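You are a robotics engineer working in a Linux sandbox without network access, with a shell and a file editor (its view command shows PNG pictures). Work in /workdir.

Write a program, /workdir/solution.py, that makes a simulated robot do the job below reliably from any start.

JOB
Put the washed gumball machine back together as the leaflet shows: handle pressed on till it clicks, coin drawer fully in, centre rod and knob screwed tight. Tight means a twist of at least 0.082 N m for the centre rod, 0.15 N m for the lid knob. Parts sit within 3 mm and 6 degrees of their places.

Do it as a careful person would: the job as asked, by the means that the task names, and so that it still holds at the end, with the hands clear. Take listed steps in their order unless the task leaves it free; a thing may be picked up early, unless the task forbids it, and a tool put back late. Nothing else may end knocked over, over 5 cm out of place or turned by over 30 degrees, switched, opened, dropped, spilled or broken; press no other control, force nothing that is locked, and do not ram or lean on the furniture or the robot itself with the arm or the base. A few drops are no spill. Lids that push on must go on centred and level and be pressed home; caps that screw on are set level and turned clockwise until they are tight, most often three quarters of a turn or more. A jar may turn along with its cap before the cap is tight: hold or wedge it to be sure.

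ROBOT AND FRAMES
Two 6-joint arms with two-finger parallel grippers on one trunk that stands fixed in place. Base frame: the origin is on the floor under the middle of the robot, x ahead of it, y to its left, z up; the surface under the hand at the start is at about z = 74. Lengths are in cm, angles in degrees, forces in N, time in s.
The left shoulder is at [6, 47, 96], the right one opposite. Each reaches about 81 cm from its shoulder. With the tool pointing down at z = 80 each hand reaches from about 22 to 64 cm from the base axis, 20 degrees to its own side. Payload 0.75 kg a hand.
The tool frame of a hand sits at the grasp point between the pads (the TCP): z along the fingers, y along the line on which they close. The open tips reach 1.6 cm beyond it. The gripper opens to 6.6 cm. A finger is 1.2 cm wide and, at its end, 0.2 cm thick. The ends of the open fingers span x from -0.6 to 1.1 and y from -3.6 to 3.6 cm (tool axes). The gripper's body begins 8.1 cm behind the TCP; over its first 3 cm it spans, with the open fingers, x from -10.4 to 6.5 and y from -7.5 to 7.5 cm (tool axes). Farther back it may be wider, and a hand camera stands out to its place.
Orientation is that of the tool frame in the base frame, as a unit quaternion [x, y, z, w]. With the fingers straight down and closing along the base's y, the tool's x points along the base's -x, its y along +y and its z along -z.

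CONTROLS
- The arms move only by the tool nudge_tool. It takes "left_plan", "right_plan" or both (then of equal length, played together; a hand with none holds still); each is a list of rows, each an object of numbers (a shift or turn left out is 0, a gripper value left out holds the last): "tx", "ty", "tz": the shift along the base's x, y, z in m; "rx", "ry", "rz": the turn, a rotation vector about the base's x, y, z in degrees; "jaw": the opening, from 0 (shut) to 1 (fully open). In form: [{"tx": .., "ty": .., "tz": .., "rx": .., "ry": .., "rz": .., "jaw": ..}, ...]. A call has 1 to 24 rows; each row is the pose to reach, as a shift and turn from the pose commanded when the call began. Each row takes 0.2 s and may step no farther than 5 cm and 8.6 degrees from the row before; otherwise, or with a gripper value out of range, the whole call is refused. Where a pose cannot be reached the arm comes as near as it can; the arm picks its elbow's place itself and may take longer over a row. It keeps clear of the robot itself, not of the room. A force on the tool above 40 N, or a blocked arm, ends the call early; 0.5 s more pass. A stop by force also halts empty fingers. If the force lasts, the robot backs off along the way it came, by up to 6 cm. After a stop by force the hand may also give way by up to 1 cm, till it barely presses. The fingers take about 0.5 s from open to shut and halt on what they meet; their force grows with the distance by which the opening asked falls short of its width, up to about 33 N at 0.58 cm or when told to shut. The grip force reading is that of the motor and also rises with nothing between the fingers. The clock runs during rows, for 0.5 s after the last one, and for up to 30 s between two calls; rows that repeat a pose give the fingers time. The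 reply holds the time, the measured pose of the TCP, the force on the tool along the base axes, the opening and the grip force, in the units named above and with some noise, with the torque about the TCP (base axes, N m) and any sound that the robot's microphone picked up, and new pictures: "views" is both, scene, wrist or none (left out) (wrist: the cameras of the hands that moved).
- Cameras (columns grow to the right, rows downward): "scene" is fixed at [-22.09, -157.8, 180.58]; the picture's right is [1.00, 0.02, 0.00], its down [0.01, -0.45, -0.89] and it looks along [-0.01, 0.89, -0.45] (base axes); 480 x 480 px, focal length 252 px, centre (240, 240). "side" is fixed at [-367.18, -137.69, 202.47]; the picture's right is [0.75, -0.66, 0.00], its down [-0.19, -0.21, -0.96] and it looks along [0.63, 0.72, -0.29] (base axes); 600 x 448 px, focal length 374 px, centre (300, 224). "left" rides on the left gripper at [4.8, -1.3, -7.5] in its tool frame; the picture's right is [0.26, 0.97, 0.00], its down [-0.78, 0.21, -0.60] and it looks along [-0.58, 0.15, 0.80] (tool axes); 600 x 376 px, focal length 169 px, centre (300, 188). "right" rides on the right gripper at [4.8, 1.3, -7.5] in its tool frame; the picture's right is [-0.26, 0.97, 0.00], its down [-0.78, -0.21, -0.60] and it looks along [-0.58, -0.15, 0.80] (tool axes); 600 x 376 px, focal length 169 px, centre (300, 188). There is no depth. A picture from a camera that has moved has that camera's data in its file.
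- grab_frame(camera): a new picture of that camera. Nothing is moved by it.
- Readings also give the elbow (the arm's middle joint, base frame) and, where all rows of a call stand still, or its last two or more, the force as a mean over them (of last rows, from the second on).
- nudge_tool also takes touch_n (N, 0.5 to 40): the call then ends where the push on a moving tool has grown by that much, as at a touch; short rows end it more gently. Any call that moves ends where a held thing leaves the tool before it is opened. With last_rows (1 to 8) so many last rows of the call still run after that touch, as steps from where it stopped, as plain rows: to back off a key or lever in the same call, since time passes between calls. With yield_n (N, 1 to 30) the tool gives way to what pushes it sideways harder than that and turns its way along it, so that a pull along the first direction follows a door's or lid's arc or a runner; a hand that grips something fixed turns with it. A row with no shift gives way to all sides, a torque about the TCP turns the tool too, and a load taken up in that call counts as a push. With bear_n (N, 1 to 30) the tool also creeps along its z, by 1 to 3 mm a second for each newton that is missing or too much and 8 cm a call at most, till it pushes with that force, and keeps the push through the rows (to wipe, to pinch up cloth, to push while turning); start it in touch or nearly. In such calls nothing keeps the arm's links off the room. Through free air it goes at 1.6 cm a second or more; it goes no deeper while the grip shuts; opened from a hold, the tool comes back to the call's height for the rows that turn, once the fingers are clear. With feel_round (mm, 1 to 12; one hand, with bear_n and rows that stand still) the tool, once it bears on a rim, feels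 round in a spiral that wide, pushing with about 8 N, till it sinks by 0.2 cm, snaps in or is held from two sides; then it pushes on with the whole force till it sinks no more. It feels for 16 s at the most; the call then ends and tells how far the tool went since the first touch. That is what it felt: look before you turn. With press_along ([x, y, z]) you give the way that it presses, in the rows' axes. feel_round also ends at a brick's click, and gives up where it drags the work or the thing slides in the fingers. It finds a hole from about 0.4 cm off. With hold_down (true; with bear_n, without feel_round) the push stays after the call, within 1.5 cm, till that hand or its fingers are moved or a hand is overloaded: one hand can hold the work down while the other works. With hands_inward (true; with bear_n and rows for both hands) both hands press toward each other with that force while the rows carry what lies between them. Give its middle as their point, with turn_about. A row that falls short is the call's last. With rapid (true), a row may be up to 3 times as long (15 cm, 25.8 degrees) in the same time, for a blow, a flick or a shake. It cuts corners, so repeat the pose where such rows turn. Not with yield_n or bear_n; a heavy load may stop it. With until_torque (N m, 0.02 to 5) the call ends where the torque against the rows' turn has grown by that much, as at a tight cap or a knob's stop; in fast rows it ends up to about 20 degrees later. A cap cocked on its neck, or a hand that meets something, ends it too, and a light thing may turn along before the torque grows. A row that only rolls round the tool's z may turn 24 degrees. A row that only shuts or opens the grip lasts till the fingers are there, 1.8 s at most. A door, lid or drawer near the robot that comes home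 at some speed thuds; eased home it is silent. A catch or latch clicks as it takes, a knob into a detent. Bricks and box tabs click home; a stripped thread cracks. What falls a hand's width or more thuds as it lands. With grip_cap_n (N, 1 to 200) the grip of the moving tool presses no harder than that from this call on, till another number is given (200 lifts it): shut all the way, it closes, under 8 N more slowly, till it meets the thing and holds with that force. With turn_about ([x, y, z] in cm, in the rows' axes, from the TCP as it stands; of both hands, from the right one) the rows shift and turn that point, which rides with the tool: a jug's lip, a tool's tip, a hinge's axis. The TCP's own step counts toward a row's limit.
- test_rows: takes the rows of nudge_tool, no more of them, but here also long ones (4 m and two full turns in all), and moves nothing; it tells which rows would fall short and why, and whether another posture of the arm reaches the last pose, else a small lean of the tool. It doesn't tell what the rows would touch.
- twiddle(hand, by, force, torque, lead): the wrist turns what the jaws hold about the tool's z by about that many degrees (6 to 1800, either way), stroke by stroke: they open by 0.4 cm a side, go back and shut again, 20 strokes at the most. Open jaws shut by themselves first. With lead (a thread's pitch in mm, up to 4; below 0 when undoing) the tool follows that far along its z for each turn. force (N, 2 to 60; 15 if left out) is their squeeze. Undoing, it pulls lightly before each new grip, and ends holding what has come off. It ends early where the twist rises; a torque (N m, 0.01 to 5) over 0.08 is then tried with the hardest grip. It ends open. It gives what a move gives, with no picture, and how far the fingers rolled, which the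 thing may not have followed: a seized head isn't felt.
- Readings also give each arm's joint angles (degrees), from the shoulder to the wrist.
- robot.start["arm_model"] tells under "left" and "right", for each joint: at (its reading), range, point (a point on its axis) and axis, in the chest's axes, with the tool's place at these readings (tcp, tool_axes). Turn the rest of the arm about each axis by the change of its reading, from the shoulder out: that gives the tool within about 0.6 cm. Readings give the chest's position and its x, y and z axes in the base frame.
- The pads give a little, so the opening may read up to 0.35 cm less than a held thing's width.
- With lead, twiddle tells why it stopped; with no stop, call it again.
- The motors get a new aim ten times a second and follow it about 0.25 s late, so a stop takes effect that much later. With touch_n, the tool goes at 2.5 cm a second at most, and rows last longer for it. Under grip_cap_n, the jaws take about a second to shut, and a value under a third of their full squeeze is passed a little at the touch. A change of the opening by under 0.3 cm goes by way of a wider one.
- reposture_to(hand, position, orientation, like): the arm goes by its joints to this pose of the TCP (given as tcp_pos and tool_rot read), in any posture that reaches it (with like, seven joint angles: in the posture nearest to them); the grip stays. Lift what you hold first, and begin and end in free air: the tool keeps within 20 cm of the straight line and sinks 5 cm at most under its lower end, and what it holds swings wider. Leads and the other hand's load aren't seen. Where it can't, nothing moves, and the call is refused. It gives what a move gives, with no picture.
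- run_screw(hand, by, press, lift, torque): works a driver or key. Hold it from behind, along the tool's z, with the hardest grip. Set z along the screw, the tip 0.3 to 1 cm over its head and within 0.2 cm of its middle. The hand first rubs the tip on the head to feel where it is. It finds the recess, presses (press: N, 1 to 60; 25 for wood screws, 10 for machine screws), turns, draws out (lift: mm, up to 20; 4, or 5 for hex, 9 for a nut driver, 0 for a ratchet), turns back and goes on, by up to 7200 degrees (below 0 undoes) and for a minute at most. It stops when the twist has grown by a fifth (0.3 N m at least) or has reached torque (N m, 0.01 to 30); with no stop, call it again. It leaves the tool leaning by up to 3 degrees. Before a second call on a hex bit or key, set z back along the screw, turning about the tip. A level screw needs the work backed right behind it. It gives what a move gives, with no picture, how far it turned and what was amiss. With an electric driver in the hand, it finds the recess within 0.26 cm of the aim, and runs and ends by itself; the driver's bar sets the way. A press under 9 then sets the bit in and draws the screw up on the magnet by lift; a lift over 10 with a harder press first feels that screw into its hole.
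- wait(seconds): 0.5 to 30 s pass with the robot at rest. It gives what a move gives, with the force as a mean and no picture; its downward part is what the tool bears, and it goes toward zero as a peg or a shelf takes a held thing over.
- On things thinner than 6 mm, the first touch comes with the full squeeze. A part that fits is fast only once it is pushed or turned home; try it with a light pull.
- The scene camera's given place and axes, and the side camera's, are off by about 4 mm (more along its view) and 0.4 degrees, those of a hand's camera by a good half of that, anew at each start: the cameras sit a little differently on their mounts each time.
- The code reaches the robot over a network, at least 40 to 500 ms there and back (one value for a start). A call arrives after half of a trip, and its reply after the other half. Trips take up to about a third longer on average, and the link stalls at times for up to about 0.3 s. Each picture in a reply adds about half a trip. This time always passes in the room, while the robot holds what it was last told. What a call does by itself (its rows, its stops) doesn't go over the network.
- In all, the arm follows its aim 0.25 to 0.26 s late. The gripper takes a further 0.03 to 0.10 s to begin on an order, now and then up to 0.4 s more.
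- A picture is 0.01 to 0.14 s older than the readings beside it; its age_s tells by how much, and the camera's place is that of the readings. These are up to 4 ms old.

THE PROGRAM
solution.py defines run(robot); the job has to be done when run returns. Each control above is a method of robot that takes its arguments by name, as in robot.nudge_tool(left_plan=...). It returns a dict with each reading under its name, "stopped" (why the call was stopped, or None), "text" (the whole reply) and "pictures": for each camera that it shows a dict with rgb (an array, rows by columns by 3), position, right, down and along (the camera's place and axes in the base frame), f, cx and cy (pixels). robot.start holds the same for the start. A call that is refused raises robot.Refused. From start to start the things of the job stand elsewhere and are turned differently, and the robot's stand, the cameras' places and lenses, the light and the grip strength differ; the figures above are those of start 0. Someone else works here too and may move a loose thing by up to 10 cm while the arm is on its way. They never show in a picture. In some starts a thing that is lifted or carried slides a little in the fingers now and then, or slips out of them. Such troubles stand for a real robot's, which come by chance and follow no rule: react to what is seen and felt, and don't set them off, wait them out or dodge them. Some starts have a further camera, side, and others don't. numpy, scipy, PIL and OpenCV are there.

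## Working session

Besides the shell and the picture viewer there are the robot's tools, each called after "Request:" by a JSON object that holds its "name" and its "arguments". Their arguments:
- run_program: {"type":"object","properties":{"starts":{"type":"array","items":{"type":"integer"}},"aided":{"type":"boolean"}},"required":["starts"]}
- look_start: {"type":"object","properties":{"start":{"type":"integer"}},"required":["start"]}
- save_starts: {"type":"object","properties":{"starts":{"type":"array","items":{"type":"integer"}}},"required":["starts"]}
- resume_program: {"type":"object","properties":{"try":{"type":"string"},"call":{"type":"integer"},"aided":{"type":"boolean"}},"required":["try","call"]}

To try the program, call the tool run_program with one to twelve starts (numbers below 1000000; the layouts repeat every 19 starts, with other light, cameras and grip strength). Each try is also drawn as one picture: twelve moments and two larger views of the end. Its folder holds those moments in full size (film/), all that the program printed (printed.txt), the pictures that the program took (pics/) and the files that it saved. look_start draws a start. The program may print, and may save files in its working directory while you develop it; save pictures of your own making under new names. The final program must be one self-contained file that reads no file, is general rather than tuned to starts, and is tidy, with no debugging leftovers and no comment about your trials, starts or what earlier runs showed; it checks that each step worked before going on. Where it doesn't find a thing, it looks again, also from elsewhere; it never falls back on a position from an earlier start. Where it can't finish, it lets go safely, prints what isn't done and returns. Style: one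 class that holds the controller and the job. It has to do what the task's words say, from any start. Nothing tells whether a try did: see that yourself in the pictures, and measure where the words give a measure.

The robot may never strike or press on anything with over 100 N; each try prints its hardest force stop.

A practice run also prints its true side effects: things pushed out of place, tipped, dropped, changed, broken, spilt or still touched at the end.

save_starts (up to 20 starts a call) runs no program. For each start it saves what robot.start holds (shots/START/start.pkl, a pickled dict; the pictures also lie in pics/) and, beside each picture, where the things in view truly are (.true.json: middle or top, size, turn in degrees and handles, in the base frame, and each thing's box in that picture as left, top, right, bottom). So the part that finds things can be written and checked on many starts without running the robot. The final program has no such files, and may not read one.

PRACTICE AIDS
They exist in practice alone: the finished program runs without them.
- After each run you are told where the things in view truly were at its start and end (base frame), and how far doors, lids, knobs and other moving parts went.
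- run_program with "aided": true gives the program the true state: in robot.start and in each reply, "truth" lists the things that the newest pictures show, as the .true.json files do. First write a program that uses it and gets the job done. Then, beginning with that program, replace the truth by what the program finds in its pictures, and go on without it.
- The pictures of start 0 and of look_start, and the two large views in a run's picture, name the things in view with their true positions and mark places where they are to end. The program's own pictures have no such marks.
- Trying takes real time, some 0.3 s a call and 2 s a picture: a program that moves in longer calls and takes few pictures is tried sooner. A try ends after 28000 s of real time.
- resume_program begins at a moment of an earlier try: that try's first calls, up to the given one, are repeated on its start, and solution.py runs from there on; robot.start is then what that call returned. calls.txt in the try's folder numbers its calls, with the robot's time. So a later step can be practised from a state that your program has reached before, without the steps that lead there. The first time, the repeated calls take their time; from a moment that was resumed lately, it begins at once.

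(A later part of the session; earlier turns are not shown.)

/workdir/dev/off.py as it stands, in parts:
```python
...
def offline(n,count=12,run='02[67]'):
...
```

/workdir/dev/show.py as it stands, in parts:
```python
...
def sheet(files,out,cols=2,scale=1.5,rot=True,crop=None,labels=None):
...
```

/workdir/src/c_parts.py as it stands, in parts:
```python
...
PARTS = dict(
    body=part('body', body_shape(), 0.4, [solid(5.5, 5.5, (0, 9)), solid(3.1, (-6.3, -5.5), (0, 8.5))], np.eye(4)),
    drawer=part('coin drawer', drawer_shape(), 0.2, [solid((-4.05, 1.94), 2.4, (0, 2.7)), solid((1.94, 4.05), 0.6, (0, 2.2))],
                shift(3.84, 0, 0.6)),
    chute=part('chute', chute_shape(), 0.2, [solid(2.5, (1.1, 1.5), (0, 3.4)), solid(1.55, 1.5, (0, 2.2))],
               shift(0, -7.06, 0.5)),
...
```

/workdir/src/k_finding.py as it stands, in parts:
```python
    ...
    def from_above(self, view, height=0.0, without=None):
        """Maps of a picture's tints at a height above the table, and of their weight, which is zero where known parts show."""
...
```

```bash
cd /workdir; cat dev/devbase.py dev/common.py dev/x8.py dev/x9.py dev/off.py dev/t_find.py dev/mk.sh dev/pp.py dev/n.sh dev/moved.py dev/plantest.py dev/sub.py dev/fake.py; ls runs | tail -30; ls shots | head -30
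```

```text
# ======== development only
import pickle, sys, time, traceback
np.set_printoptions(precision=2, suppress=True, linewidth=220)
NAMES={'gumball machine body':'body','coin drawer':'drawer','gumball chute':'chute','coin plate':'plate','turning handle':'handle','dispensing wheel':'wheel','baffle plate':'baffle','centre rod':'rod','globe ring':'ring','gumball globe':'globe','globe lid':'lid','lid knob':'knob','rod rest':'rest','leaflet':'leaflet'}
_LOG=[]; _REC=[]; _WR=[]; _OUT=[]; _DEV=SimpleNamespace(me=None,calls=0,truth={},pics=0)
def note(*a):
    me=_DEV.me
    _OUT.append('[%d c%d p%d] '%(me.reply['time_s'] if me and hasattr(me,'reply') else 0,_DEV.calls,_DEV.pics)+' '.join(('%.2f'%x if isinstance(x,(float,np.floating)) else str(x)) for x in a))
def true_pose(t):
    n=NAMES.get(t['name'],t['name'])
    return pose((t['centre'][0],t['centre'][1],t['foot_top_z'][0]))@spin(Z,t['yaw'])@shift(0,.4*(n=='body'))
class Spy:
    def __init__(s,robot): s.r=robot; s.start=robot.start; s.Refused=robot.Refused; s.keep(robot.start)
    def keep(s,r):
        for t in r.get('truth') or []: _DEV.truth[NAMES.get(t['name'],t['name'])]=t
        _DEV.now={NAMES.get(t['name'],t['name']):t for t in r.get('truth') or []}
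    def __getattr__(s,k):
        def f(*a,**kw):
            _DEV.calls+=1
            r=getattr(s.r,k)(*a,**kw)
            if k=='grab_frame':
                s.keep(r); _DEV.pics+=1; _DEV.rgb=r['pictures'][kw['camera']]
            extra=[l for l in r['text'].split('\n') if l and not l.startswith(('time_s','left_','right_','chest','left joints','right joints','truth','stops so far'))]
            if k!='grab_frame' and (extra or r['stopped']): note('  <%s>'%k,(' / '.join(extra) or r['stopped']).replace('(the readings are from after the stop)','')[:300])
            return r
        return f
_fit=fit
def fit(view,model,expected,doubt,blockers=NO_FACES):
    t=time.process_time(); f=_fit(view,model,expected,doubt,blockers)
    me=_DEV.me; name=next((k for k,p in PARTS.items() if p.model is model),'machine' if model is getattr(me,'machine',None) else 'other')
    if hasattr(view,'entry'):
        view.entry['fits'].append(dict(name=name,fitted=list(me.fitted),expected=expected,doubt=doubt,seen=f.seen,score=f.worth,worth=f.worth,evidence=f.evidence,blockers=blockers.astype('f2'),uv=edges_in(view,model,f.seen,blockers).uv.astype('f4'),knowledge=f.knowledge))
    note('   fit',name,'pic',getattr(view,'number',-1),'score',f.worth,'weight',f.weight,'share',f.share,'off',step_between(expected,f.seen),'sd',np.sqrt(np.diag(doubt)).round(1))
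    return f
class Dev(Assembler):
    def __init__(self,robot):
        _DEV.me=self; super().__init__(robot)
    def picture(self,arm):
        view=super().picture(arm); view.number=len(_LOG)
        view.entry=dict(side=arm.side,rgb=cv2.imencode('.png',_DEV.rgb['rgb'])[1],f=view.focal,centre=view.centre,read=view.read,gap=arm.gap,mount=self.mount(arm),camera=self.camera(view),truth=_DEV.now,fits=[],held=arm.held,hold=getattr(arm,'hold',None),call=_DEV.calls,lead=arm.aim-arm.read)
        _LOG.append(view.entry); return view
    def learn_friction(self,arm,way,shortfall,distance):
        _REC.append(dict(side=arm.side,way=way,short=shortfall,dist=distance,read=arm.read,fr=arm.friction.copy(),g=gravity_loads(arm.side,arm.read),held=arm.held)); super().learn_friction(arm,way,shortfall,distance)
    def send(self,arm,*a,**k):
        ok=super().send(arm,*a,**k); _WR.append(dict(side=arm.side,rows=np.array(a[0],'f4'),aim=arm.aim,read=arm.read,known=arm.aim_known,F=self.reply[arm.side+'_contact_force'],M=self.reply[arm.side+'_moment'],held=arm.held,ok=ok,call=_DEV.calls)); return ok
    def offset(self,job,point=(0,0,0)):
        o=super().offset(job,point); note('     offset',sys._getframe(1).f_code.co_name,o,rotvec(inverse(job.body)@self.tool(job.arm)@job.arm.hold@inverse(job.seat)).round(1),(np.array(self.reply[job.arm.side+'_contact_force'])@job.body[:3,:3]).round(0)); return o
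    def report(self,trouble):
        tb=traceback.extract_tb(trouble.__traceback__); note('TROUBLE',trouble,' < '.join('%s'%f.name for f in tb[::-1][:5])); print('T%d'%self.reply['time_s'],trouble)
    def twist(self,arm):
        t=super().twist(arm); note('     twist',t,'q6',arm.read[5],'lead',arm.aim[5]-arm.read[5],'gap',arm.gap); return t
    def stroke(self,arm):
        a=arm.read[5]; r=super().stroke(arm); note('    stroke',r,abs(arm.read[5]-a),'z',self.tool(arm)[2,3]-self.estimate[36],'gap',arm.gap); return r
    def move(self,name,plan):
        note('MOVE',name,plan.cost,getattr(plan,'target',np.eye(4))[:2,3]); super().move(name,plan); self.tell(name)
    def drag(self,plan):
        e=plan.way[-1]; note('DRAG',plan.arm.side,e[:2,3],heading(e),plan.cost); super().drag(plan); note('  now',self.where('body')[:2,3],heading(self.where('body'))); self.tell('body')
    def take(self,name,plan):
        note('  take',name,plan.arm.side,'lean',plan.grasp.lean,'cost',getattr(plan,'cost',0)); super().take(name,plan); note('    gap',plan.arm.gap,'of',plan.grasp.width)
    def fetch(self,name):
        job=super().fetch(name); note('  fetched',name,'hold',step_between(inverse(job.grasp.tool)@spin(Z,job.grasp.about),job.arm.hold)); return job
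    def is_seated(self,job):
        r=super().is_seated(job); note('  seated',r); trel(job.name); return r
    def install(self,name):
        note('INSTALL',name); super().install(name); note('DONE',name)
    def from_truth(self):
        for n,t in _DEV.truth.items():
            if n in PARTS and n not in self.spots: self.new_spot(n,true_pose(t),(.5,.5,4),lie=shift(z=.9*(n=='rod')))
    def tell(self,*names):
        for n in names:
            t=_DEV.now.get(n)
            if t: note('   truth',n,t['centre'],'yaw',t['yaw'],'tilt',t['tilt'],t['foot_top_z'])
def checkpoint(label,**extra):
    me=_DEV.me; note('CHECKPOINT',label,'call',_DEV.calls)
    pickle.dump((_DEV.calls,_DEV.truth,{k:v for k,v in me.__dict__.items() if k not in('robot','reply') and not callable(v)},extra),open('cp_%s.pkl'%label,'wb'))
def restore(robot,path):
    import glob
    me=Dev.__new__(Dev); _DEV.me=me; _DEV.calls,_DEV.truth,state,_DEV.extra=pickle.load(open(glob.glob('/workdir/runs/'+path+'.pkl')[0],'rb')); me.__dict__.update(state); me.robot=Spy(robot)
    if 'right_tcp_pos' in robot.start: me.take_readings(robot.start)
    else: me.take_readings(me.robot.wait(seconds=.5))
    return me
def dev_run(robot,job,resume=None):
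    t0=time.time(); me=None
    try:
        me=restore(robot,resume) if resume else Dev(Spy(robot)); job(me)
    except Exception: note('EXC',' < '.join('%s:%d'%(f.name,f.lineno) for f in traceback.extract_tb(sys.exc_info()[2])[::-1]),repr(sys.exc_info()[1])); print('EXC',repr(sys.exc_info()[1]))
    note('real',time.time()-t0,'cpu',time.process_time())
    open('notes.txt','w').write('\n'.join(_OUT)+'\n')
    pickle.dump(dict(log=_LOG,rec=_REC,wr=_WR,state=me and {k:v for k,v in me.__dict__.items() if k not in('robot','machine','reply','survey') and not callable(v)}),open('log.pkl','wb'))
def area(me):
    P=np.array([me.where(n)[:2,3] for n in me.spots]); a,b=P.min(0)-5,P.max(0)+5; a[0]=min(a[0],24); me.work_area=np.array([a,(b[0]-8,a[1]),(b[0]-8,b[1]),(a[0],b[1])],np.float32)
def true_backdrop(t): return shift(t['centre'][0]-7,0,74)@spin(Y,25)

def trel(name):
    b,t=_DEV.now.get('body'),_DEV.now.get(name)
    if b and t: note('      TRUE',name,'in body',carry(inverse(true_pose(b)),t['centre']),'yaw',wrap(t['yaw']-b['yaw']),'tilt',t['tilt'],'body',b['centre'],b['yaw'],b['tilt'])

class Aided(Dev):
    def survey(self):
        self.from_truth()
        if 'body' not in self.spots: self.new_spot('body',shift(45,-8,74),(9,9,60))
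        for arm in self.arms.values():
            self.park(self.other(arm)); s=-SIDES[arm.side]
            for x,y in ((35,8),(58,10),(58,36),(35,40)):
                v=self.overlook(arm,np.array([x,s*y,TABLE]))
                if v: self.from_truth(); self.measure(v,'body'); note('overlook',arm.side,x,y,self.camera(v)[:3,3])
        self.unknown=[]; self.from_truth()
        for v in self.views:
            for n in self.lying():
                if n!='body' and norm((self.where(n)-self.camera(v))[:3,3])<40: self.measure(v,n)
        self.backdrop=shift(max(self.where(n)[0,3] for n in self.spots)+9,0,74)@spin(Y,25); area(self)
        note('missing',set(PARTS)-set(self.spots))
        for arm in list(self.arms.values())[::-1]:
            self.park(self.other(arm)); self.calibrate(arm,3)
        note('SURVEYED')
    def find(self,name):
        at=self.where(name)[:3,3]; arm=min(self.arms.values(),key=lambda a:norm(shoulder(a.side)-at)); self.park(self.other(arm))
        v=self.overlook(arm,at*(1,1,0)+TABLE*Z); t=_DEV.truth[name]; note('FIND',name); self.tell(name)
        if t['tilt']>5: raise ValueError('tilted')
        self.new_spot(name,true_pose(t),(.5,.5,4),lie=shift(z=round(t['foot_top_z'][0]-74,1))); self.measure(v,name)
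def run(robot): dev_run(robot,lambda me:me.assemble())
Dev=Aided

def job(me):
    for arm in me.arms.values():
        x,y=grid(np.arange(20,80,4.),-SIDES[arm.side]*np.arange(-6,62,4.))
        for _ in range(6):
            me.overlook(arm,np.c_[x,y,0*x+TABLE]); note(arm.side,me.camera(me.views[-1])[:3,3])
def run(robot): dev_run(robot,job)
# offline stand-in: the program's state with the logged survey pictures
import sys,time,pickle,glob
exec(compile(''.join(open(f).read() for f in sorted(glob.glob('/workdir/src/[a-y]_*.py'))),'all','exec'))
sys.path.insert(0,'/workdir/dev'); from show import sheet
np.set_printoptions(precision=2, suppress=True, linewidth=220)
NAMES={'gumball machine body':'body','coin drawer':'drawer','gumball chute':'chute','coin plate':'plate','turning handle':'handle','dispensing wheel':'wheel','baffle plate':'baffle','centre rod':'rod','globe ring':'ring','gumball globe':'globe','globe lid':'lid','lid knob':'knob','rod rest':'rest','leaflet':'leaflet'}
def true_pose(t):
    n=NAMES.get(t['name'],t['name'])
    return pose((t['centre'][0],t['centre'][1],t['foot_top_z'][0]))@spin(Z,t['yaw'])@shift(0,.4*(n=='body'))
class Off(Assembler):
    def find_mount(s,arm,p): pass
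def offline(n,count=12,run='02[67]'):
    D=pickle.load(open(glob.glob(f'/workdir/runs/{run}_start{n}/log.pkl')[0],'rb'))
    me=Off(SimpleNamespace(start=pickle.load(open('/workdir/shots/0/start.pkl','rb')))); T={}
    for side,arm in me.arms.items(): arm.mount=D['state']['arms'][side].mount
    for e in D['log'][:count]:
        arm=me.arms[e['side']]; arm.read=e['read']; arm.gap=e['gap']
        v=me.view_of(arm,dict(f=e['f'],cx=e['centre'][0]+.5,cy=e['centre'][1]+.5,rgb=cv2.imdecode(e['rgb'],1)))
        v.mask=finger_mask(v,arm.mount,arm.gap); me.views.append(v); T.update(e['truth'])
    return me,T
exec(open('/workdir/dev/off.py').read())
for n in eval(sys.argv[1]):
    me,T=offline(n); t0=time.time(); out=[]
    for k in list(LOOKS)+['rod']:
        ok=(k!='rod' or 'rest' in me.spots) and me.identify(k,CELLS[...,0]>0)
        if k not in T: out.append('%s:(not in view)%s'%(k,ok)); continue
        d=step_between(true_pose(T[k]),me.where(k)) if ok else np.full(6,99); a=abs(wrap(d[5],PARTS[k].period)) if PARTS[k].period else 0
        R=sorted(me.results,key=lambda r:-r.score); b=R[0] if R else None
        tight=b and len(b.options)>1 and b.options[1].evidence>.85*b.evidence
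        if norm(d[:2])>4 or (a>12 and k!='rod') or b.worth<.45 or (len(R)>1 and R[1].score>b.score-.15) or (tight and k!='rod'):
            out.append('%s%s:d%.1f a%.0f %s%s'%('!!'*bool(norm(d[:2])>4 or (a>12 and k!='rod')),k,norm(d[:2]),a,'/'.join('%.2f,%.2f'%(r.worth,r.score) for r in R[:2]),' ev%.0f>%.0f'%(b.evidence,b.options[1].evidence) if tight else ''))
    print(n,'%.0fs'%(time.time()-t0),' | '.join(out),flush=True)
#!/bin/bash
cd /workdir; cat src/[a-y]_*.py dev/devbase.py dev/common.py dev/$1.py > solution.py; python -c "import ast;ast.parse(open('solution.py').read())"
# python dev/pp.py run:id ... [zoom=name]
exec(open('/workdir/dev/pics.py').read().split("if __name__")[0])
o=dict(zoom=None,cols=3,w=600,h=376,dots=1,gamma=.7); ims=[];lab=[];C={}
for a in sys.argv[1:]:
    if '=' in a: k,v=a.split('='); o[k]=v if k=='zoom' else eval(v)
for a in [a for a in sys.argv[1:] if ':' in a]:
    r,ids=a.split(':'); r=r.replace('s','_start'); L=getlog(r)['log']
    for i in ids.split(','):
        e=L[int(i)]; F={}
        for f in e['fits']:
            if f['name'] not in F or f['evidence']>F[f['name']]['evidence']: F[f['name']]=f
        ims.append(overlay(dict(e,fits=list(F.values())),o['zoom'],o['gamma'],(o['w'],o['h']),o['dots'])); lab.append('%s:%d %s '%(r[-7:],int(i)%len(L),e['side'][0])+' '.join('%s %.2f'%(f['name'],f['worth']) for f in F.values()))
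sheet(ims,'/tmp/a.png',o['cols'],1,False,labels=lab)
#!/bin/bash
# notes of a run; second argument: pattern to drop
d=$(ls -d /workdir/runs/$1* | head -1); grep -v -E "${2:-fit }" $d/notes.txt | sed -E 's/ +/ /g; s/\[ /[/g; s/ \]/]/g' | cut -c1-${3:-210}
import sys,glob,pickle,numpy as np
for f in sorted(sum([glob.glob(f'/workdir/runs/{r}*/log.pkl') for r in sys.argv[1:]],[])):
    try: L=pickle.load(open(f,'rb'))['log']
    except Exception: continue
    last={}; held=set()
    for i,e in enumerate(L):
        if e['held']: held.add(e['held'])
        for k,t in e['truth'].items():
            c=np.array(t['centre'])
            if k in last and k not in held and np.linalg.norm(c-last[k][1])>1: print(f.split('/')[-2],k,'pics',last[k][0],i,'by',(c-last[k][1]).round(1),'yaw',t['yaw']-last[k][2],'camera',(e['camera'][:3,3]-last[k][1]).round(0))
            last[k]=(i,c,t['yaw'])
# planning only, on the true layouts
import sys,time,pickle
src=''.join(open(f).read() for f in sorted(__import__('glob').glob('/workdir/src/[a-y]_*.py')))+open('/workdir/dev/devbase.py').read()
exec(compile(src,'all','exec')); sys.path.insert(0,'/workdir/dev'); from truth import layout
class P(Assembler):
    def find_mount(s,arm,p): arm.mount=inverse(tool_at(arm.side,arm.read))@given_pose(p)
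    def move(s,name,plan):
        if not np.isfinite(plan.cost): raise RuntimeError('no move '+name)
        out.append('mv:%s(%s %.0f%s)'%(name,plan.arm.side[0],plan.cost,'k'*(not np.allclose(plan.grasp.tool,plan.grasp.approach)))); s.new_spot(name,plan.target)
    def drag(s,plan): e=plan.way[-1]; out.append('DRAG(%s %.0f,%.0f,%.0f c%.0f)'%(plan.arm.side[0],e[0,3],e[1,3],heading(e),plan.cost)); s.new_spot('body',e)
    def pick(s,name,plan): plan.arm.hold=np.eye(4); out.append('%s:%s%.0f'%(name[:3],plan.arm.side[0],plan.cost))
def make(n):
    me=P(SimpleNamespace(start=pickle.load(open(f'/workdir/shots/{n}/start.pkl','rb'))))
    T=layout(n)
    for k,v in T.items():
        if k in PARTS: me.new_spot(k,true_pose(v),lie=shift(z=.9*(k=='rod')))
    if 'drawer' not in T: me.new_spot('drawer',shift(28,5,74))
    if 'rest' not in T: me.new_spot('rest',true_pose(T['rod']),lie=np.eye(4))
    me.backdrop=true_backdrop(T['leaflet']) if 'leaflet' in T else shift(max(me.where(n)[0,3] for n in me.spots)+9,0,74)@spin(Y,25); area(me); return me
if __name__=='__main__':
  for n in eval(sys.argv[1]):
    t=time.time(); out=[]; me=make(n); b=me.where('body'); out.append('(%.0f,%.0f,%.0f)'%(b[0,3],b[1,3],heading(b)))
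    for names in STAGES:
        names=[k for k in names if k in me.spots]
        for i,k in enumerate(names):
            try:
                if k in (*SIDE_PARTS,'wheel'): me.bring_body(names[i:])
                me.fetch(k)
            except RuntimeError as e: out.append('!!'+str(e))
            me.fitted.append(k)
    print(n,' '.join(out),'%.0fs'%(time.time()-t),flush=True)
def sub(f,a,b,c=1):
    f='/workdir/'+f; s=open(f).read(); assert a in s,(f,a[:70]); open(f,'w').write(s.replace(a,b,c))
def cut(f,a,b,new):
    f='/workdir/'+f; s=open(f).read(); i=s.index(a); j=s.index(b,i+1) if b else len(s); open(f,'w').write(s[:i]+new+s[j:])
# a kinematic stand-in for the robot, to catch slips in the code before a real try
import sys,pickle,os
src=open('/workdir/solution.py').read(); G={'__name__':'s'}; exec(compile(src,'solution.py','exec'),G); globals().update({k:v for k,v in G.items() if not k.startswith('__')})
sys.path.insert(0,'/workdir/dev'); from truth import layout
class Fake:
    class Refused(Exception): pass
    def __init__(s,n):
        s.start=pickle.load(open(f'/workdir/shots/{n}/start.pkl','rb')); s.start['truth']=list(layout(n).values())
        s.q={h:read_angles(h,s.start) for h in SIDES}; s.gap={h:6.6 for h in SIDES}; s.t=0
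    def rep(s):
        r=dict(time_s=s.t,stopped=None,text='',truth=s.start['truth'])
        for h in SIDES:
            _,f,_,T=links(h,s.q[h]); r.update({h+'_tcp_pos':T[:3,3],h+'_tool_rot':Rotation.from_matrix(T[:3,:3]).as_quat(),h+'_elbow':f[:3,3],h+'_joint angles':np.insert(s.q[h],2,0),h+'_finger_gap':s.gap[h],h+'_contact_force':[0,0,0],h+'_moment':[0,0,0],h+'_grasp_force':0})
        return r
    def nudge_tool(s,**kw):
        for h in SIDES:
            rows=kw.get(h+'_plan',[]); T0=last=tool_at(h,s.q[h]); assert len(rows)<=24
            for r in rows:
                T=pose(T0[:3,3]+100*np.array([r['tx'],r['ty'],r['tz']]),turn([r['rx'],r['ry'],r['rz']])@T0[:3,:3]); d=step_between(last,T); last=T
                assert norm(d[:3])<=5 and norm(d[3:])<=8.6,d
                s.q[h]=posture_near(h,T,s.q[h]); s.t+=.2
                if 'jaw' in r: s.gap[h]=r['jaw']*6.6
        return s.rep()
    def reposture_to(s,hand,position,orientation,like): s.q[hand]=np.delete(like,2); return s.rep()
    def grab_frame(s,camera): return dict(pictures=s.start['pictures'],text='',stopped=None,truth=s.start['truth'])
    def __getattr__(s,k): return lambda **kw:s.rep()
os.chdir('/tmp'); G['run'](Fake(int(sys.argv[1])))
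023_start9
024_start3
024_start4
024_start6
024_start9
025_start1
025_start13
025_start4
025_start6
025_start7
025_start9
026_start19
026_start20
026_start21
026_start22
026_start23
026_start24
026_start25
026_start26
026_start27
026_start28
027_start29
027_start30
027_start31
027_start32
027_start33
027_start34
027_start35
027_start36
027_start37
0
1
10
11
12
13
14
15
16
17
18
2
3
4
5
6
7
8
9
```

```bash
cd /workdir; cat dev/show.py; ls /tmp/cal*.pkl | head -3; cat > /tmp/tm.py <<'E'
exec(open('/workdir/dev/off.py').read())
ims=[];lab=[]
for n in eval(sys.argv[1]):
    me,T=offline(n)
    tot=0;w=1e-3
    for v in me.views:
        t,wt=me.from_above(v); tot=tot+t*wt[...,None]**2; w=w+wt**2
    t=tot/w[...,None]
    im=np.dstack([t[...,0]+t[...,1]*3,t[...,0],t[...,0]+t[...,2]*3]); im=np.clip(170*np.exp(im),0,255).astype(np.uint8); im[w<.002]=0
    ims.append(cv2.resize(im[::-1,::-1],None,fx=1.6,fy=1.6)); lab.append(str(n))
sheet(ims,'/tmp/a.png',4,1,False,labels=lab)
E
export OMP_NUM_THREADS=1; python /tmp/tm.py 'range(19,38)'
```

```text
import sys
from PIL import Image, ImageDraw
def sheet(files,out,cols=2,scale=1.5,rot=True,crop=None,labels=None):
    ims=[]
    for i,f in enumerate(files):
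        im=Image.open(f).convert('RGB') if isinstance(f,str) else Image.fromarray(f)
        if rot: im=im.rotate(180)
        if crop: im=im.crop(crop)
        im=im.resize((int(im.width*scale),int(im.height*scale)),Image.BICUBIC)
        ImageDraw.Draw(im).text((4,4),labels[i] if labels else (f.split('/')[-1] if isinstance(f,str) else str(i)),fill=(255,255,0))
        ims.append(im)
    w=max(i.width for i in ims);h=max(i.height for i in ims)
    rows=(len(ims)+cols-1)//cols
    S=Image.new('RGB',(w*cols,h*rows))
    for i,im in enumerate(ims): S.paste(im,((i%cols)*w,(i//cols)*h))
    S.save(out)
if __name__=='__main__':
    sheet(sys.argv[4:],sys.argv[1],int(sys.argv[2]),float(sys.argv[3]))
/tmp/cal19.pkl
/tmp/cal20.pkl
/tmp/cal21.pkl
```

View /tmp/a.png

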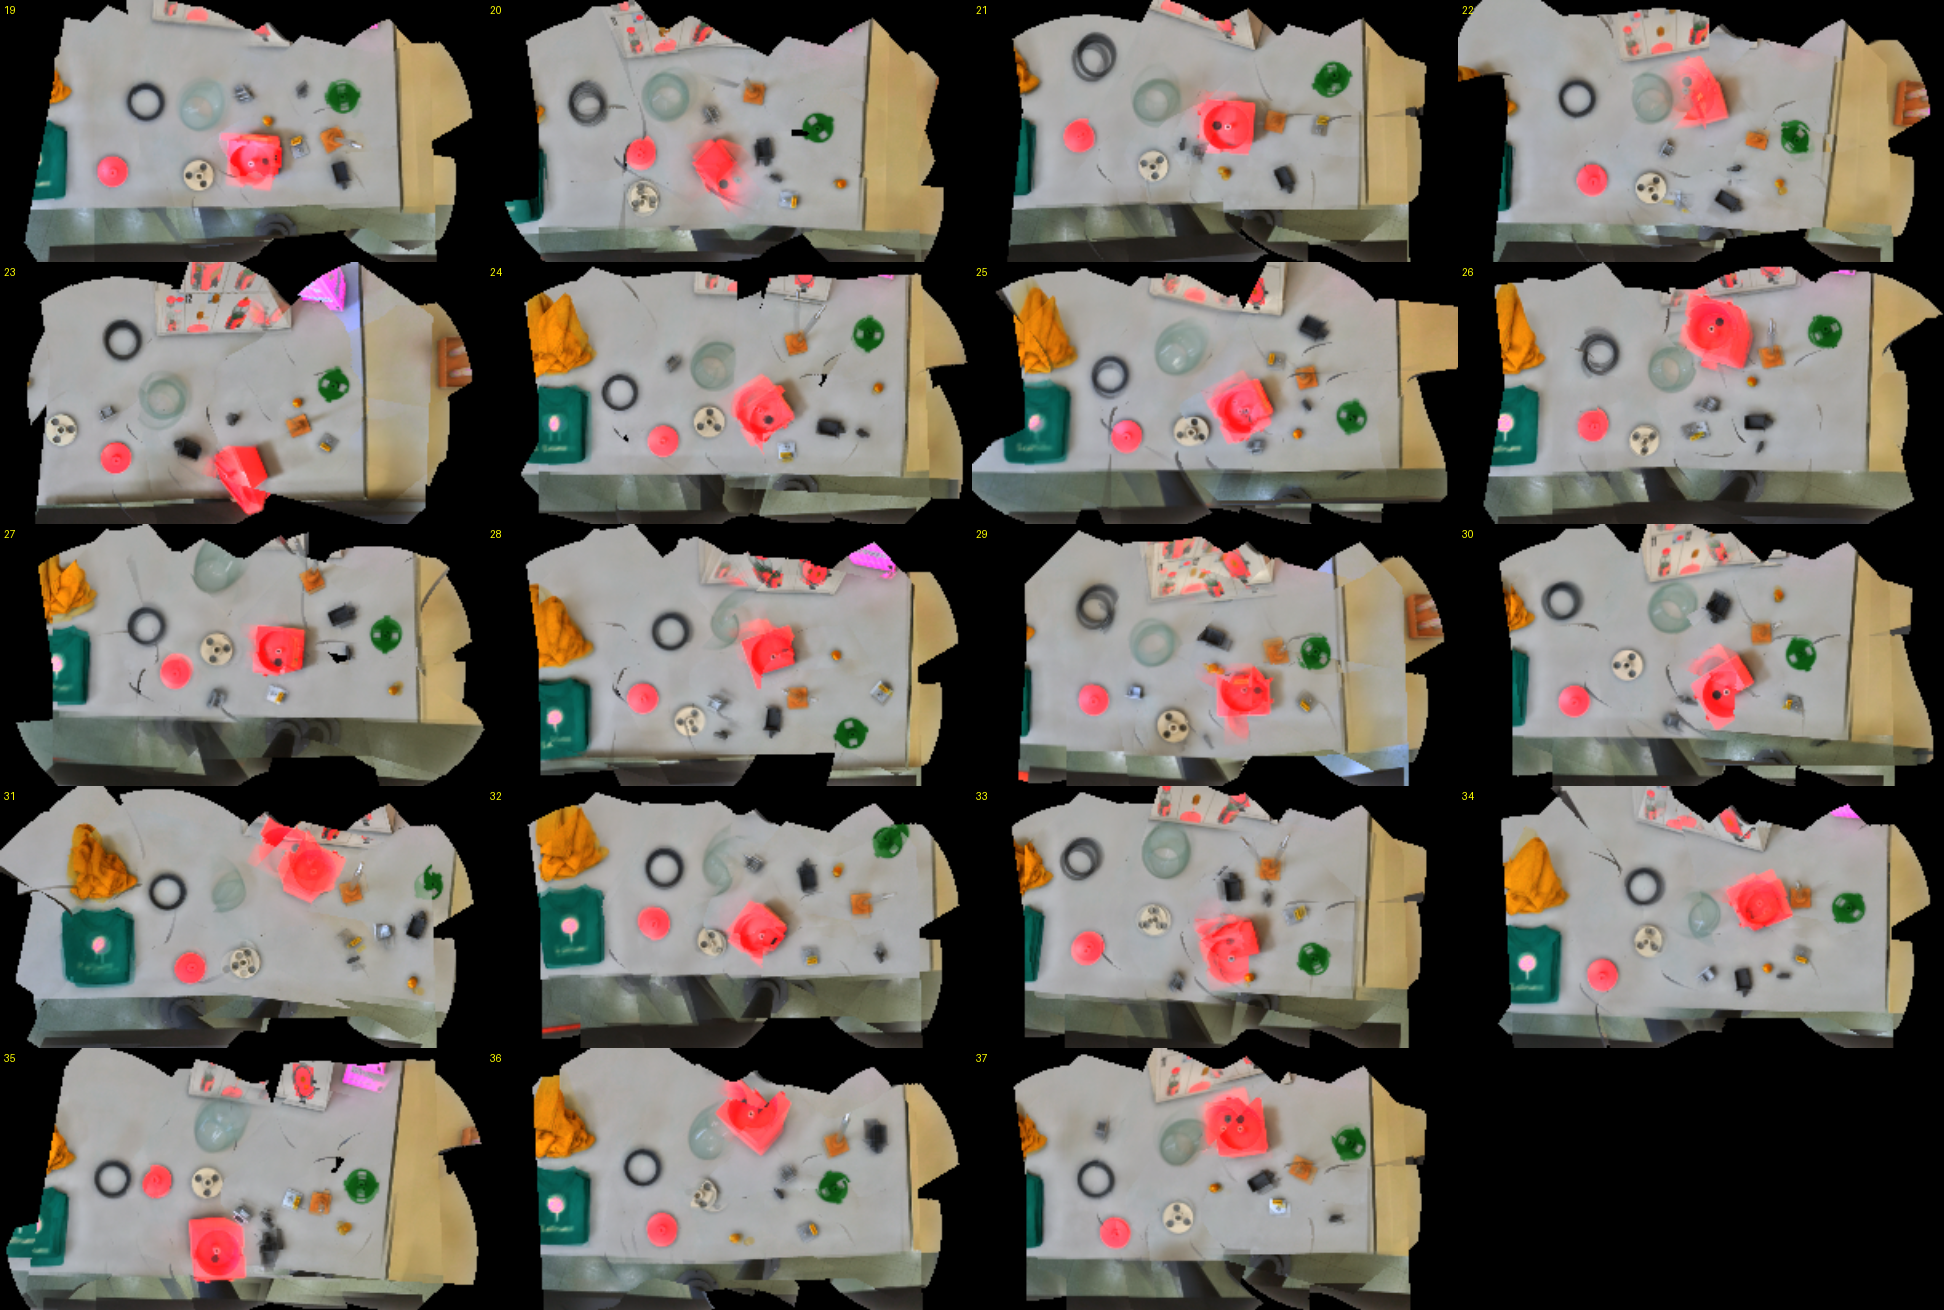

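```bash
cd /workdir; cat > /tmp/q.py <<'E'
exec(open('/workdir/dev/off.py').read())
for n in (19,23,24,31):
    me,T=offline(n)
    for k,t in T.items():
        if k not in PARTS: print(n,k,{a:b for a,b in t.items() if a not in('name','box')})
E
export OMP_NUM_THREADS=1; python /tmp/q.py | cut -c1-260
```

```text
19 folded teal t-shirt {'centre': [42.0, 63.2, 75.0], 'size': [18.9, 22.9, 2.1], 'yaw': -91.0, 'tilt': 0, 'foot_top_z': [73.8, 76.2]}
19 gumball refill box {'centre': [92.0, -36.0, 79.0], 'size': [13.0, 9.0, 10.0], 'yaw': -98.0, 'tilt': 0, 'foot_top_z': [74.0, 84.0]}
19 purple tube lolly {'centre': [65.0, -78.9, 78.4], 'size': [2.2, 2.2, 8.0], 'yaw': -93.0, 'tilt': 0, 'foot_top_z': [74.4, 82.4]}
19 yellow t-shirt {'centre': [66.2, 63.7, 77.3], 'corners': [[74.1, 62.1, 81.0], [72.1, 73.2, 74.4], [56.3, 70.2, 75.1], [62.6, 52.5, 75.2]], 'top_z': 84.4}
19 leaflet {'centre': [90.6, 5.3, 87.3], 'size': [42.0, 19.3, 26.5], 'yaw': -97.0, 'tilt': 0, 'foot_top_z': [74.0, 100.5]}
23 gumball refill box {'centre': [82.0, -26.0, 79.0], 'size': [13.0, 9.0, 10.0], 'yaw': -98.0, 'tilt': 0, 'foot_top_z': [74.0, 84.0]}
23 purple tube lolly {'centre': [61.0, -63.1, 78.4], 'size': [2.2, 2.2, 8.0], 'yaw': -84.0, 'tilt': 0, 'foot_top_z': [74.4, 82.4]}
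23 leaflet {'centre': [78.4, 6.2, 87.3], 'size': [42.0, 19.3, 26.5], 'yaw': -86.0, 'tilt': 0, 'foot_top_z': [74.0, 100.5]}
23 grape lolly tray {'centre': [58.0, -66.0, 75.1], 'size': [13.5, 14.0, 2.2], 'yaw': -90.0, 'tilt': 0, 'foot_top_z': [74.0, 76.2]}
23 upper tier {'centre': [49.5, -81.5, 75.2], 'size': [11.4, 11.4, 2.4], 'yaw': -78.0, 'tilt': 0, 'foot_top_z': [74.0, 76.4]}
23 folded teal t-shirt {'centre': [32.0, 73.2, 75.0], 'size': [18.9, 22.9, 2.1], 'yaw': -91.0, 'tilt': 0, 'foot_top_z': [73.8, 76.2]}
23 yellow t-shirt {'centre': [56.2, 73.8, 77.3], 'corners': [[64.1, 72.1, 81.0], [62.1, 83.2, 74.4], [46.3, 80.3, 75.1], [52.6, 62.6, 75.2]], 'top_z': 84.4}
24 folded teal t-shirt {'centre': [42.0, 53.2, 75.0], 'size': [18.9, 22.9, 2.1], 'yaw': -91.0, 'tilt': 0, 'foot_top_z': [73.8, 76.2]}
24 leaflet {'centre': [90.3, -10.9, 87.3], 'size': [42.0, 19.3, 26.5], 'yaw': -94.0, 'tilt': 0, 'foot_top_z': [74.0, 100.5]}
24 yellow t-shirt {'centre': [66.2, 53.7, 77.3], 'corners': [[74.1, 52.1, 81.0], [72.1, 63.2, 74.4], [56.3, 60.2, 75.1], [62.6, 42.5, 75.2]], 'top_z': 84.4}
31 folded teal t-shirt {'centre': [42.0, 43.2, 75.0], 'size': [18.9, 22.9, 2.1], 'yaw': -91.0, 'tilt': 0, 'foot_top_z': [73.8, 76.2]}
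31 leaflet {'centre': [86.0, -21.7, 87.3], 'size': [42.0, 19.3, 26.5], 'yaw': -89.0, 'tilt': 0, 'foot_top_z': [74.0, 100.5]}
31 yellow t-shirt {'centre': [66.2, 43.7, 77.3], 'corners': [[74.1, 42.1, 81.0], [72.1, 53.2, 74.4], [56.3, 50.2, 75.1], [62.6, 32.5, 75.2]], 'top_z': 84.4}
```

```bash
cd /workdir; sed -i "s/t\['yaw'\]/t.get('yaw',0)/g" dev/moved.py; export OMP_NUM_THREADS=1; python dev/moved.py 00 01 02 2>&1 | grep -v -E 'shirt' | cut -c1-170 | head -60
```

```text
018_start4 purple tube lolly pics 23 24 by [6.  5.8 0. ] yaw 9.0 camera [-0. 39.  8.]
022_start10 ring pics 65 66 by [-5.9  1.4  0. ] yaw 0.0 camera [-5.  4. 13.]
022_start9 purple tube lolly pics 30 31 by [6.  5.8 0. ] yaw 9.0 camera [-12.  39.   9.]
022_start9 purple tube lolly pics 55 56 by [-6.  0.  0.] yaw -18.0 camera [-15.  37.   9.]
023_start4 body pics 2 3 by [ 2.4 -6.2  0. ] yaw 4.0 camera [  8. -13.  11.]
023_start6 wheel pics 6 13 by [-7.2 -3.3  0. ] yaw 4.0 camera [ 0. -1. 14.]
024_start3 purple tube lolly pics 30 31 by [6. 0. 0.] yaw 18.0 camera [-9. 41.  8.]
024_start3 purple tube lolly pics 31 32 by [-6.  0.  0.] yaw -18.0 camera [-16.  42.   9.]
024_start3 rest pics 40 41 by [-2.8  4.2  0. ] yaw -3.0 camera [-17.  23.  21.]
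025_start4 purple tube lolly pics 2 3 by [-6.  -5.8  0. ] yaw -9.0 camera [-23.  23.  29.]
025_start4 purple tube lolly pics 3 62 by [0.  5.8 0. ] yaw -9.0 camera [-21.  42.  10.]
025_start4 purple tube lolly pics 66 67 by [6. 0. 0.] yaw 18.0 camera [-18.  36.   9.]
025_start4 purple tube lolly pics 68 69 by [-6.  0.  0.] yaw -18.0 camera [-27.  37.   9.]
025_start4 purple tube lolly pics 69 104 by [6. 0. 0.] yaw 18.0 camera [-1. 33. 10.]
025_start7 drawer pics 18 19 by [0.2 6.7 0. ] yaw -2.0 camera [-2. 17. 13.]
025_start7 drawer pics 31 32 by [-2.6  0.5  0. ] yaw 14.0 camera [-0.  5. 14.]
025_start7 drawer pics 33 34 by [-1.5 -0.1  0. ] yaw 1.0 camera [ 3. 10. 14.]
025_start7 drawer pics 34 35 by [-1.  -0.6  0. ] yaw 2.0 camera [ 2. 10. 14.]
025_start7 purple tube lolly pics 63 97 by [6. 0. 0.] yaw 18.0 camera [ 5. 37. 11.]
025_start7 purple tube lolly pics 97 98 by [-6.  0.  0.] yaw -18.0 camera [-1. 38.  8.]
025_start7 purple tube lolly pics 98 99 by [6. 0. 0.] yaw 18.0 camera [ 3. 37. 26.]
025_start7 purple tube lolly pics 100 101 by [-6.  0.  0.] yaw -18.0 camera [-1. 37.  8.]
025_start9 purple tube lolly pics 29 60 by [ 0.  -5.8  0. ] yaw 9.0 camera [-9. 31.  9.]
026_start20 purple tube lolly pics 0 4 by [ 0.  -5.8  0. ] yaw 9.0 camera [-12.   9.  23.]
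027_start35 purple tube lolly pics 2 5 by [-6.  -5.8  0. ] yaw -9.0 camera [-17.  20.  26.]
```

```bash
cd /workdir; for d in runs/025_*; do tail -1 $d/notes.txt; done; grep -E 'INSTALL|SURVEYED' runs/025_start4/notes.txt; free -m | head -2; dev/n.sh 025_start4 'fit |offset' 170 | sed -n '/INSTALL knob/,$p' | head -60
```

```text
[2238 c1135 p231] real 1777.56 cpu 196.47
[160 c65 p23] real 129.23 cpu 23.49
[1849 c1025 p178] real 1837.58 cpu 189.60
[2178 c1266 p171] real 2438.11 cpu 177.66
[1030 c477 p116] real 829.08 cpu 101.28
[1624 c817 p184] real 1408.84 cpu 177.21
[93 c37 p14] SURVEYED
[148 c63 p21] INSTALL drawer
[301 c154 p42] INSTALL chute
[473 c253 p62] INSTALL plate
[613 c335 p80] INSTALL handle
[729 c395 p94] INSTALL wheel
[791 c432 p104] INSTALL baffle
[845 c462 p112] INSTALL rod
[1127 c604 p129] INSTALL ring
[1210 c637 p138] INSTALL globe
[1291 c676 p147] INSTALL lid
[1361 c713 p158] INSTALL knob
               total        used        free      shared  buff/cache   available
Mem:            3991         211        3877          13          52        3779
[1361 c713 p158] INSTALL knob
[1361 c713 p158] MOVE knob 7.14 [41.05 0.63]
[1361 c713 p158] take knob right lean 10.00 cost 7.14
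[1391 c726 p160] gap 2.46 of 2.56
[1406 c736 p163] truth knob [41.1, 1.3, 74.9] yaw -50.00 tilt 0 [74.0, 75.8]
[1406 c736 p163] take knob left lean 0.00 cost 2.86
[1431 c749 p165] gap 2.50 of 2.56
[1433 c751 p166] fetched knob hold [0. 0.01 -0.06 -0.01 -0.56 0.03]
[1468 c766 p168] stroke True 301.40 z 23.05 gap 2.52
[1501 c780 p169] stroke True 294.37 z 22.80 gap 2.39
[1529 c791 p170] stroke True 299.38 z 22.88 gap 2.47
[1555 c801 p171] stroke True 299.57 z 22.78 gap 2.53
[1580 c813 p172] <nudge_tool> stopped in row 13 (left hand): the torque grew by the amount asked; the commanded pose is now the measured one
[1583 c813 p172] stroke False 258.53 z 22.89 gap 2.48
[1604 c827 p173] twist 0.18 q6 119.54 lead -0.53 gap 2.50
[1609 c832 p173] twist 0.14 q6 116.82 lead -0.32 gap 2.49
[1615 c837 p173] twist 0.12 q6 114.26 lead -0.26 gap 2.49
[1621 c842 p173] twist 0.14 q6 112.00 lead -0.50 gap 2.49
[1627 c847 p173] twist 0.12 q6 109.50 lead -0.50 gap 2.52
[1633 c852 p173] twist 0.14 q6 106.99 lead -0.49 gap 2.48
[1639 c857 p173] twist 0.13 q6 104.40 lead -0.40 gap 2.48
[1644 c862 p173] twist 0.17 q6 102.09 lead -0.59 gap 2.46
[1650 c867 p173] twist 0.12 q6 99.78 lead -0.78 gap 2.41
[1656 c872 p173] twist 0.17 q6 97.04 lead -0.54 gap 2.41
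[1662 c877 p173] twist 0.20 q6 94.72 lead -0.72 gap 2.41
[1668 c882 p173] twist 0.16 q6 92.24 lead -0.73 gap 2.41
[1674 c887 p173] twist 0.23 q6 90.04 lead -1.04 gap 2.41
[1679 c892 p173] twist 0.23 q6 87.32 lead -0.82 gap 2.41
[1691 c900 p174] <nudge_tool> stopped in row 2 (left hand): the torque grew by the amount asked; the commanded pose is now the measured one
[1692 c900 p174] stroke False 1.17 z 23.01 gap 2.51
[1707 c912 p175] twist 0.23 q6 144.06 lead -0.76 gap 2.49
[1713 c917 p175] twist 0.22 q6 141.50 lead -0.70 gap 2.51
[1718 c922 p175] twist 0.23 q6 139.02 lead -0.72 gap 2.51
[1724 c927 p175] twist 0.16 q6 136.23 lead -0.43 gap 2.52
[1730 c932 p175] twist 0.19 q6 134.01 lead -0.72 gap 2.52
[1736 c937 p175] twist 0.20 q6 131.24 lead -0.44 gap 2.52
[1742 c942 p175] twist 0.17 q6 129.11 lead -0.81 gap 2.51
[1747 c947 p175] twist 0.11 q6 126.30 lead -0.51 gap 2.51
[1753 c952 p175] twist 0.17 q6 123.81 lead -0.51 gap 2.49
[1759 c957 p175] twist 0.17 q6 121.58 lead -0.79 gap 2.50
[1765 c962 p175] twist 0.16 q6 118.80 lead -0.50 gap 2.49
[1771 c967 p175] twist 0.14 q6 116.42 lead -0.63 gap 2.46
[1776 c972 p175] twist 0.17 q6 113.80 lead -0.51 gap 2.46
[1782 c977 p175] twist 0.20 q6 111.42 lead -0.62 gap 2.46
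[1796 c987 p176] <nudge_tool> stopped in row 2 (left hand): the torque grew by the amount asked; the commanded pose is now the measured one
[1797 c987 p176] stroke False 1.92 z 22.96 gap 2.48
[1814 c1000 p177] twist 0.19 q6 108.33 lead -0.65 gap 2.45
[1820 c1005 p177] twist 0.20 q6 105.71 lead -0.53 gap 2.50
[1826 c1010 p177] twist 0.19 q6 103.40 lead -0.72 gap 2.51
[1831 c1015 p177] twist 0.24 q6 100.92 lead -0.74 gap 2.51
[1837 c1020 p177] twist 0.26 q6 98.59 lead -0.91 gap 2.51
[1842 c1024 p178] seated True
[1842 c1024 p178] TRUE knob in body [0.05 0.04 21.8] yaw -60.00 tilt 0 body [28.3, 3.8, 78.5] 33.00 0
[1842 c1024 p178] DONE knob
[1849 c1025 p178] real 1837.58 cpu 189.60
```

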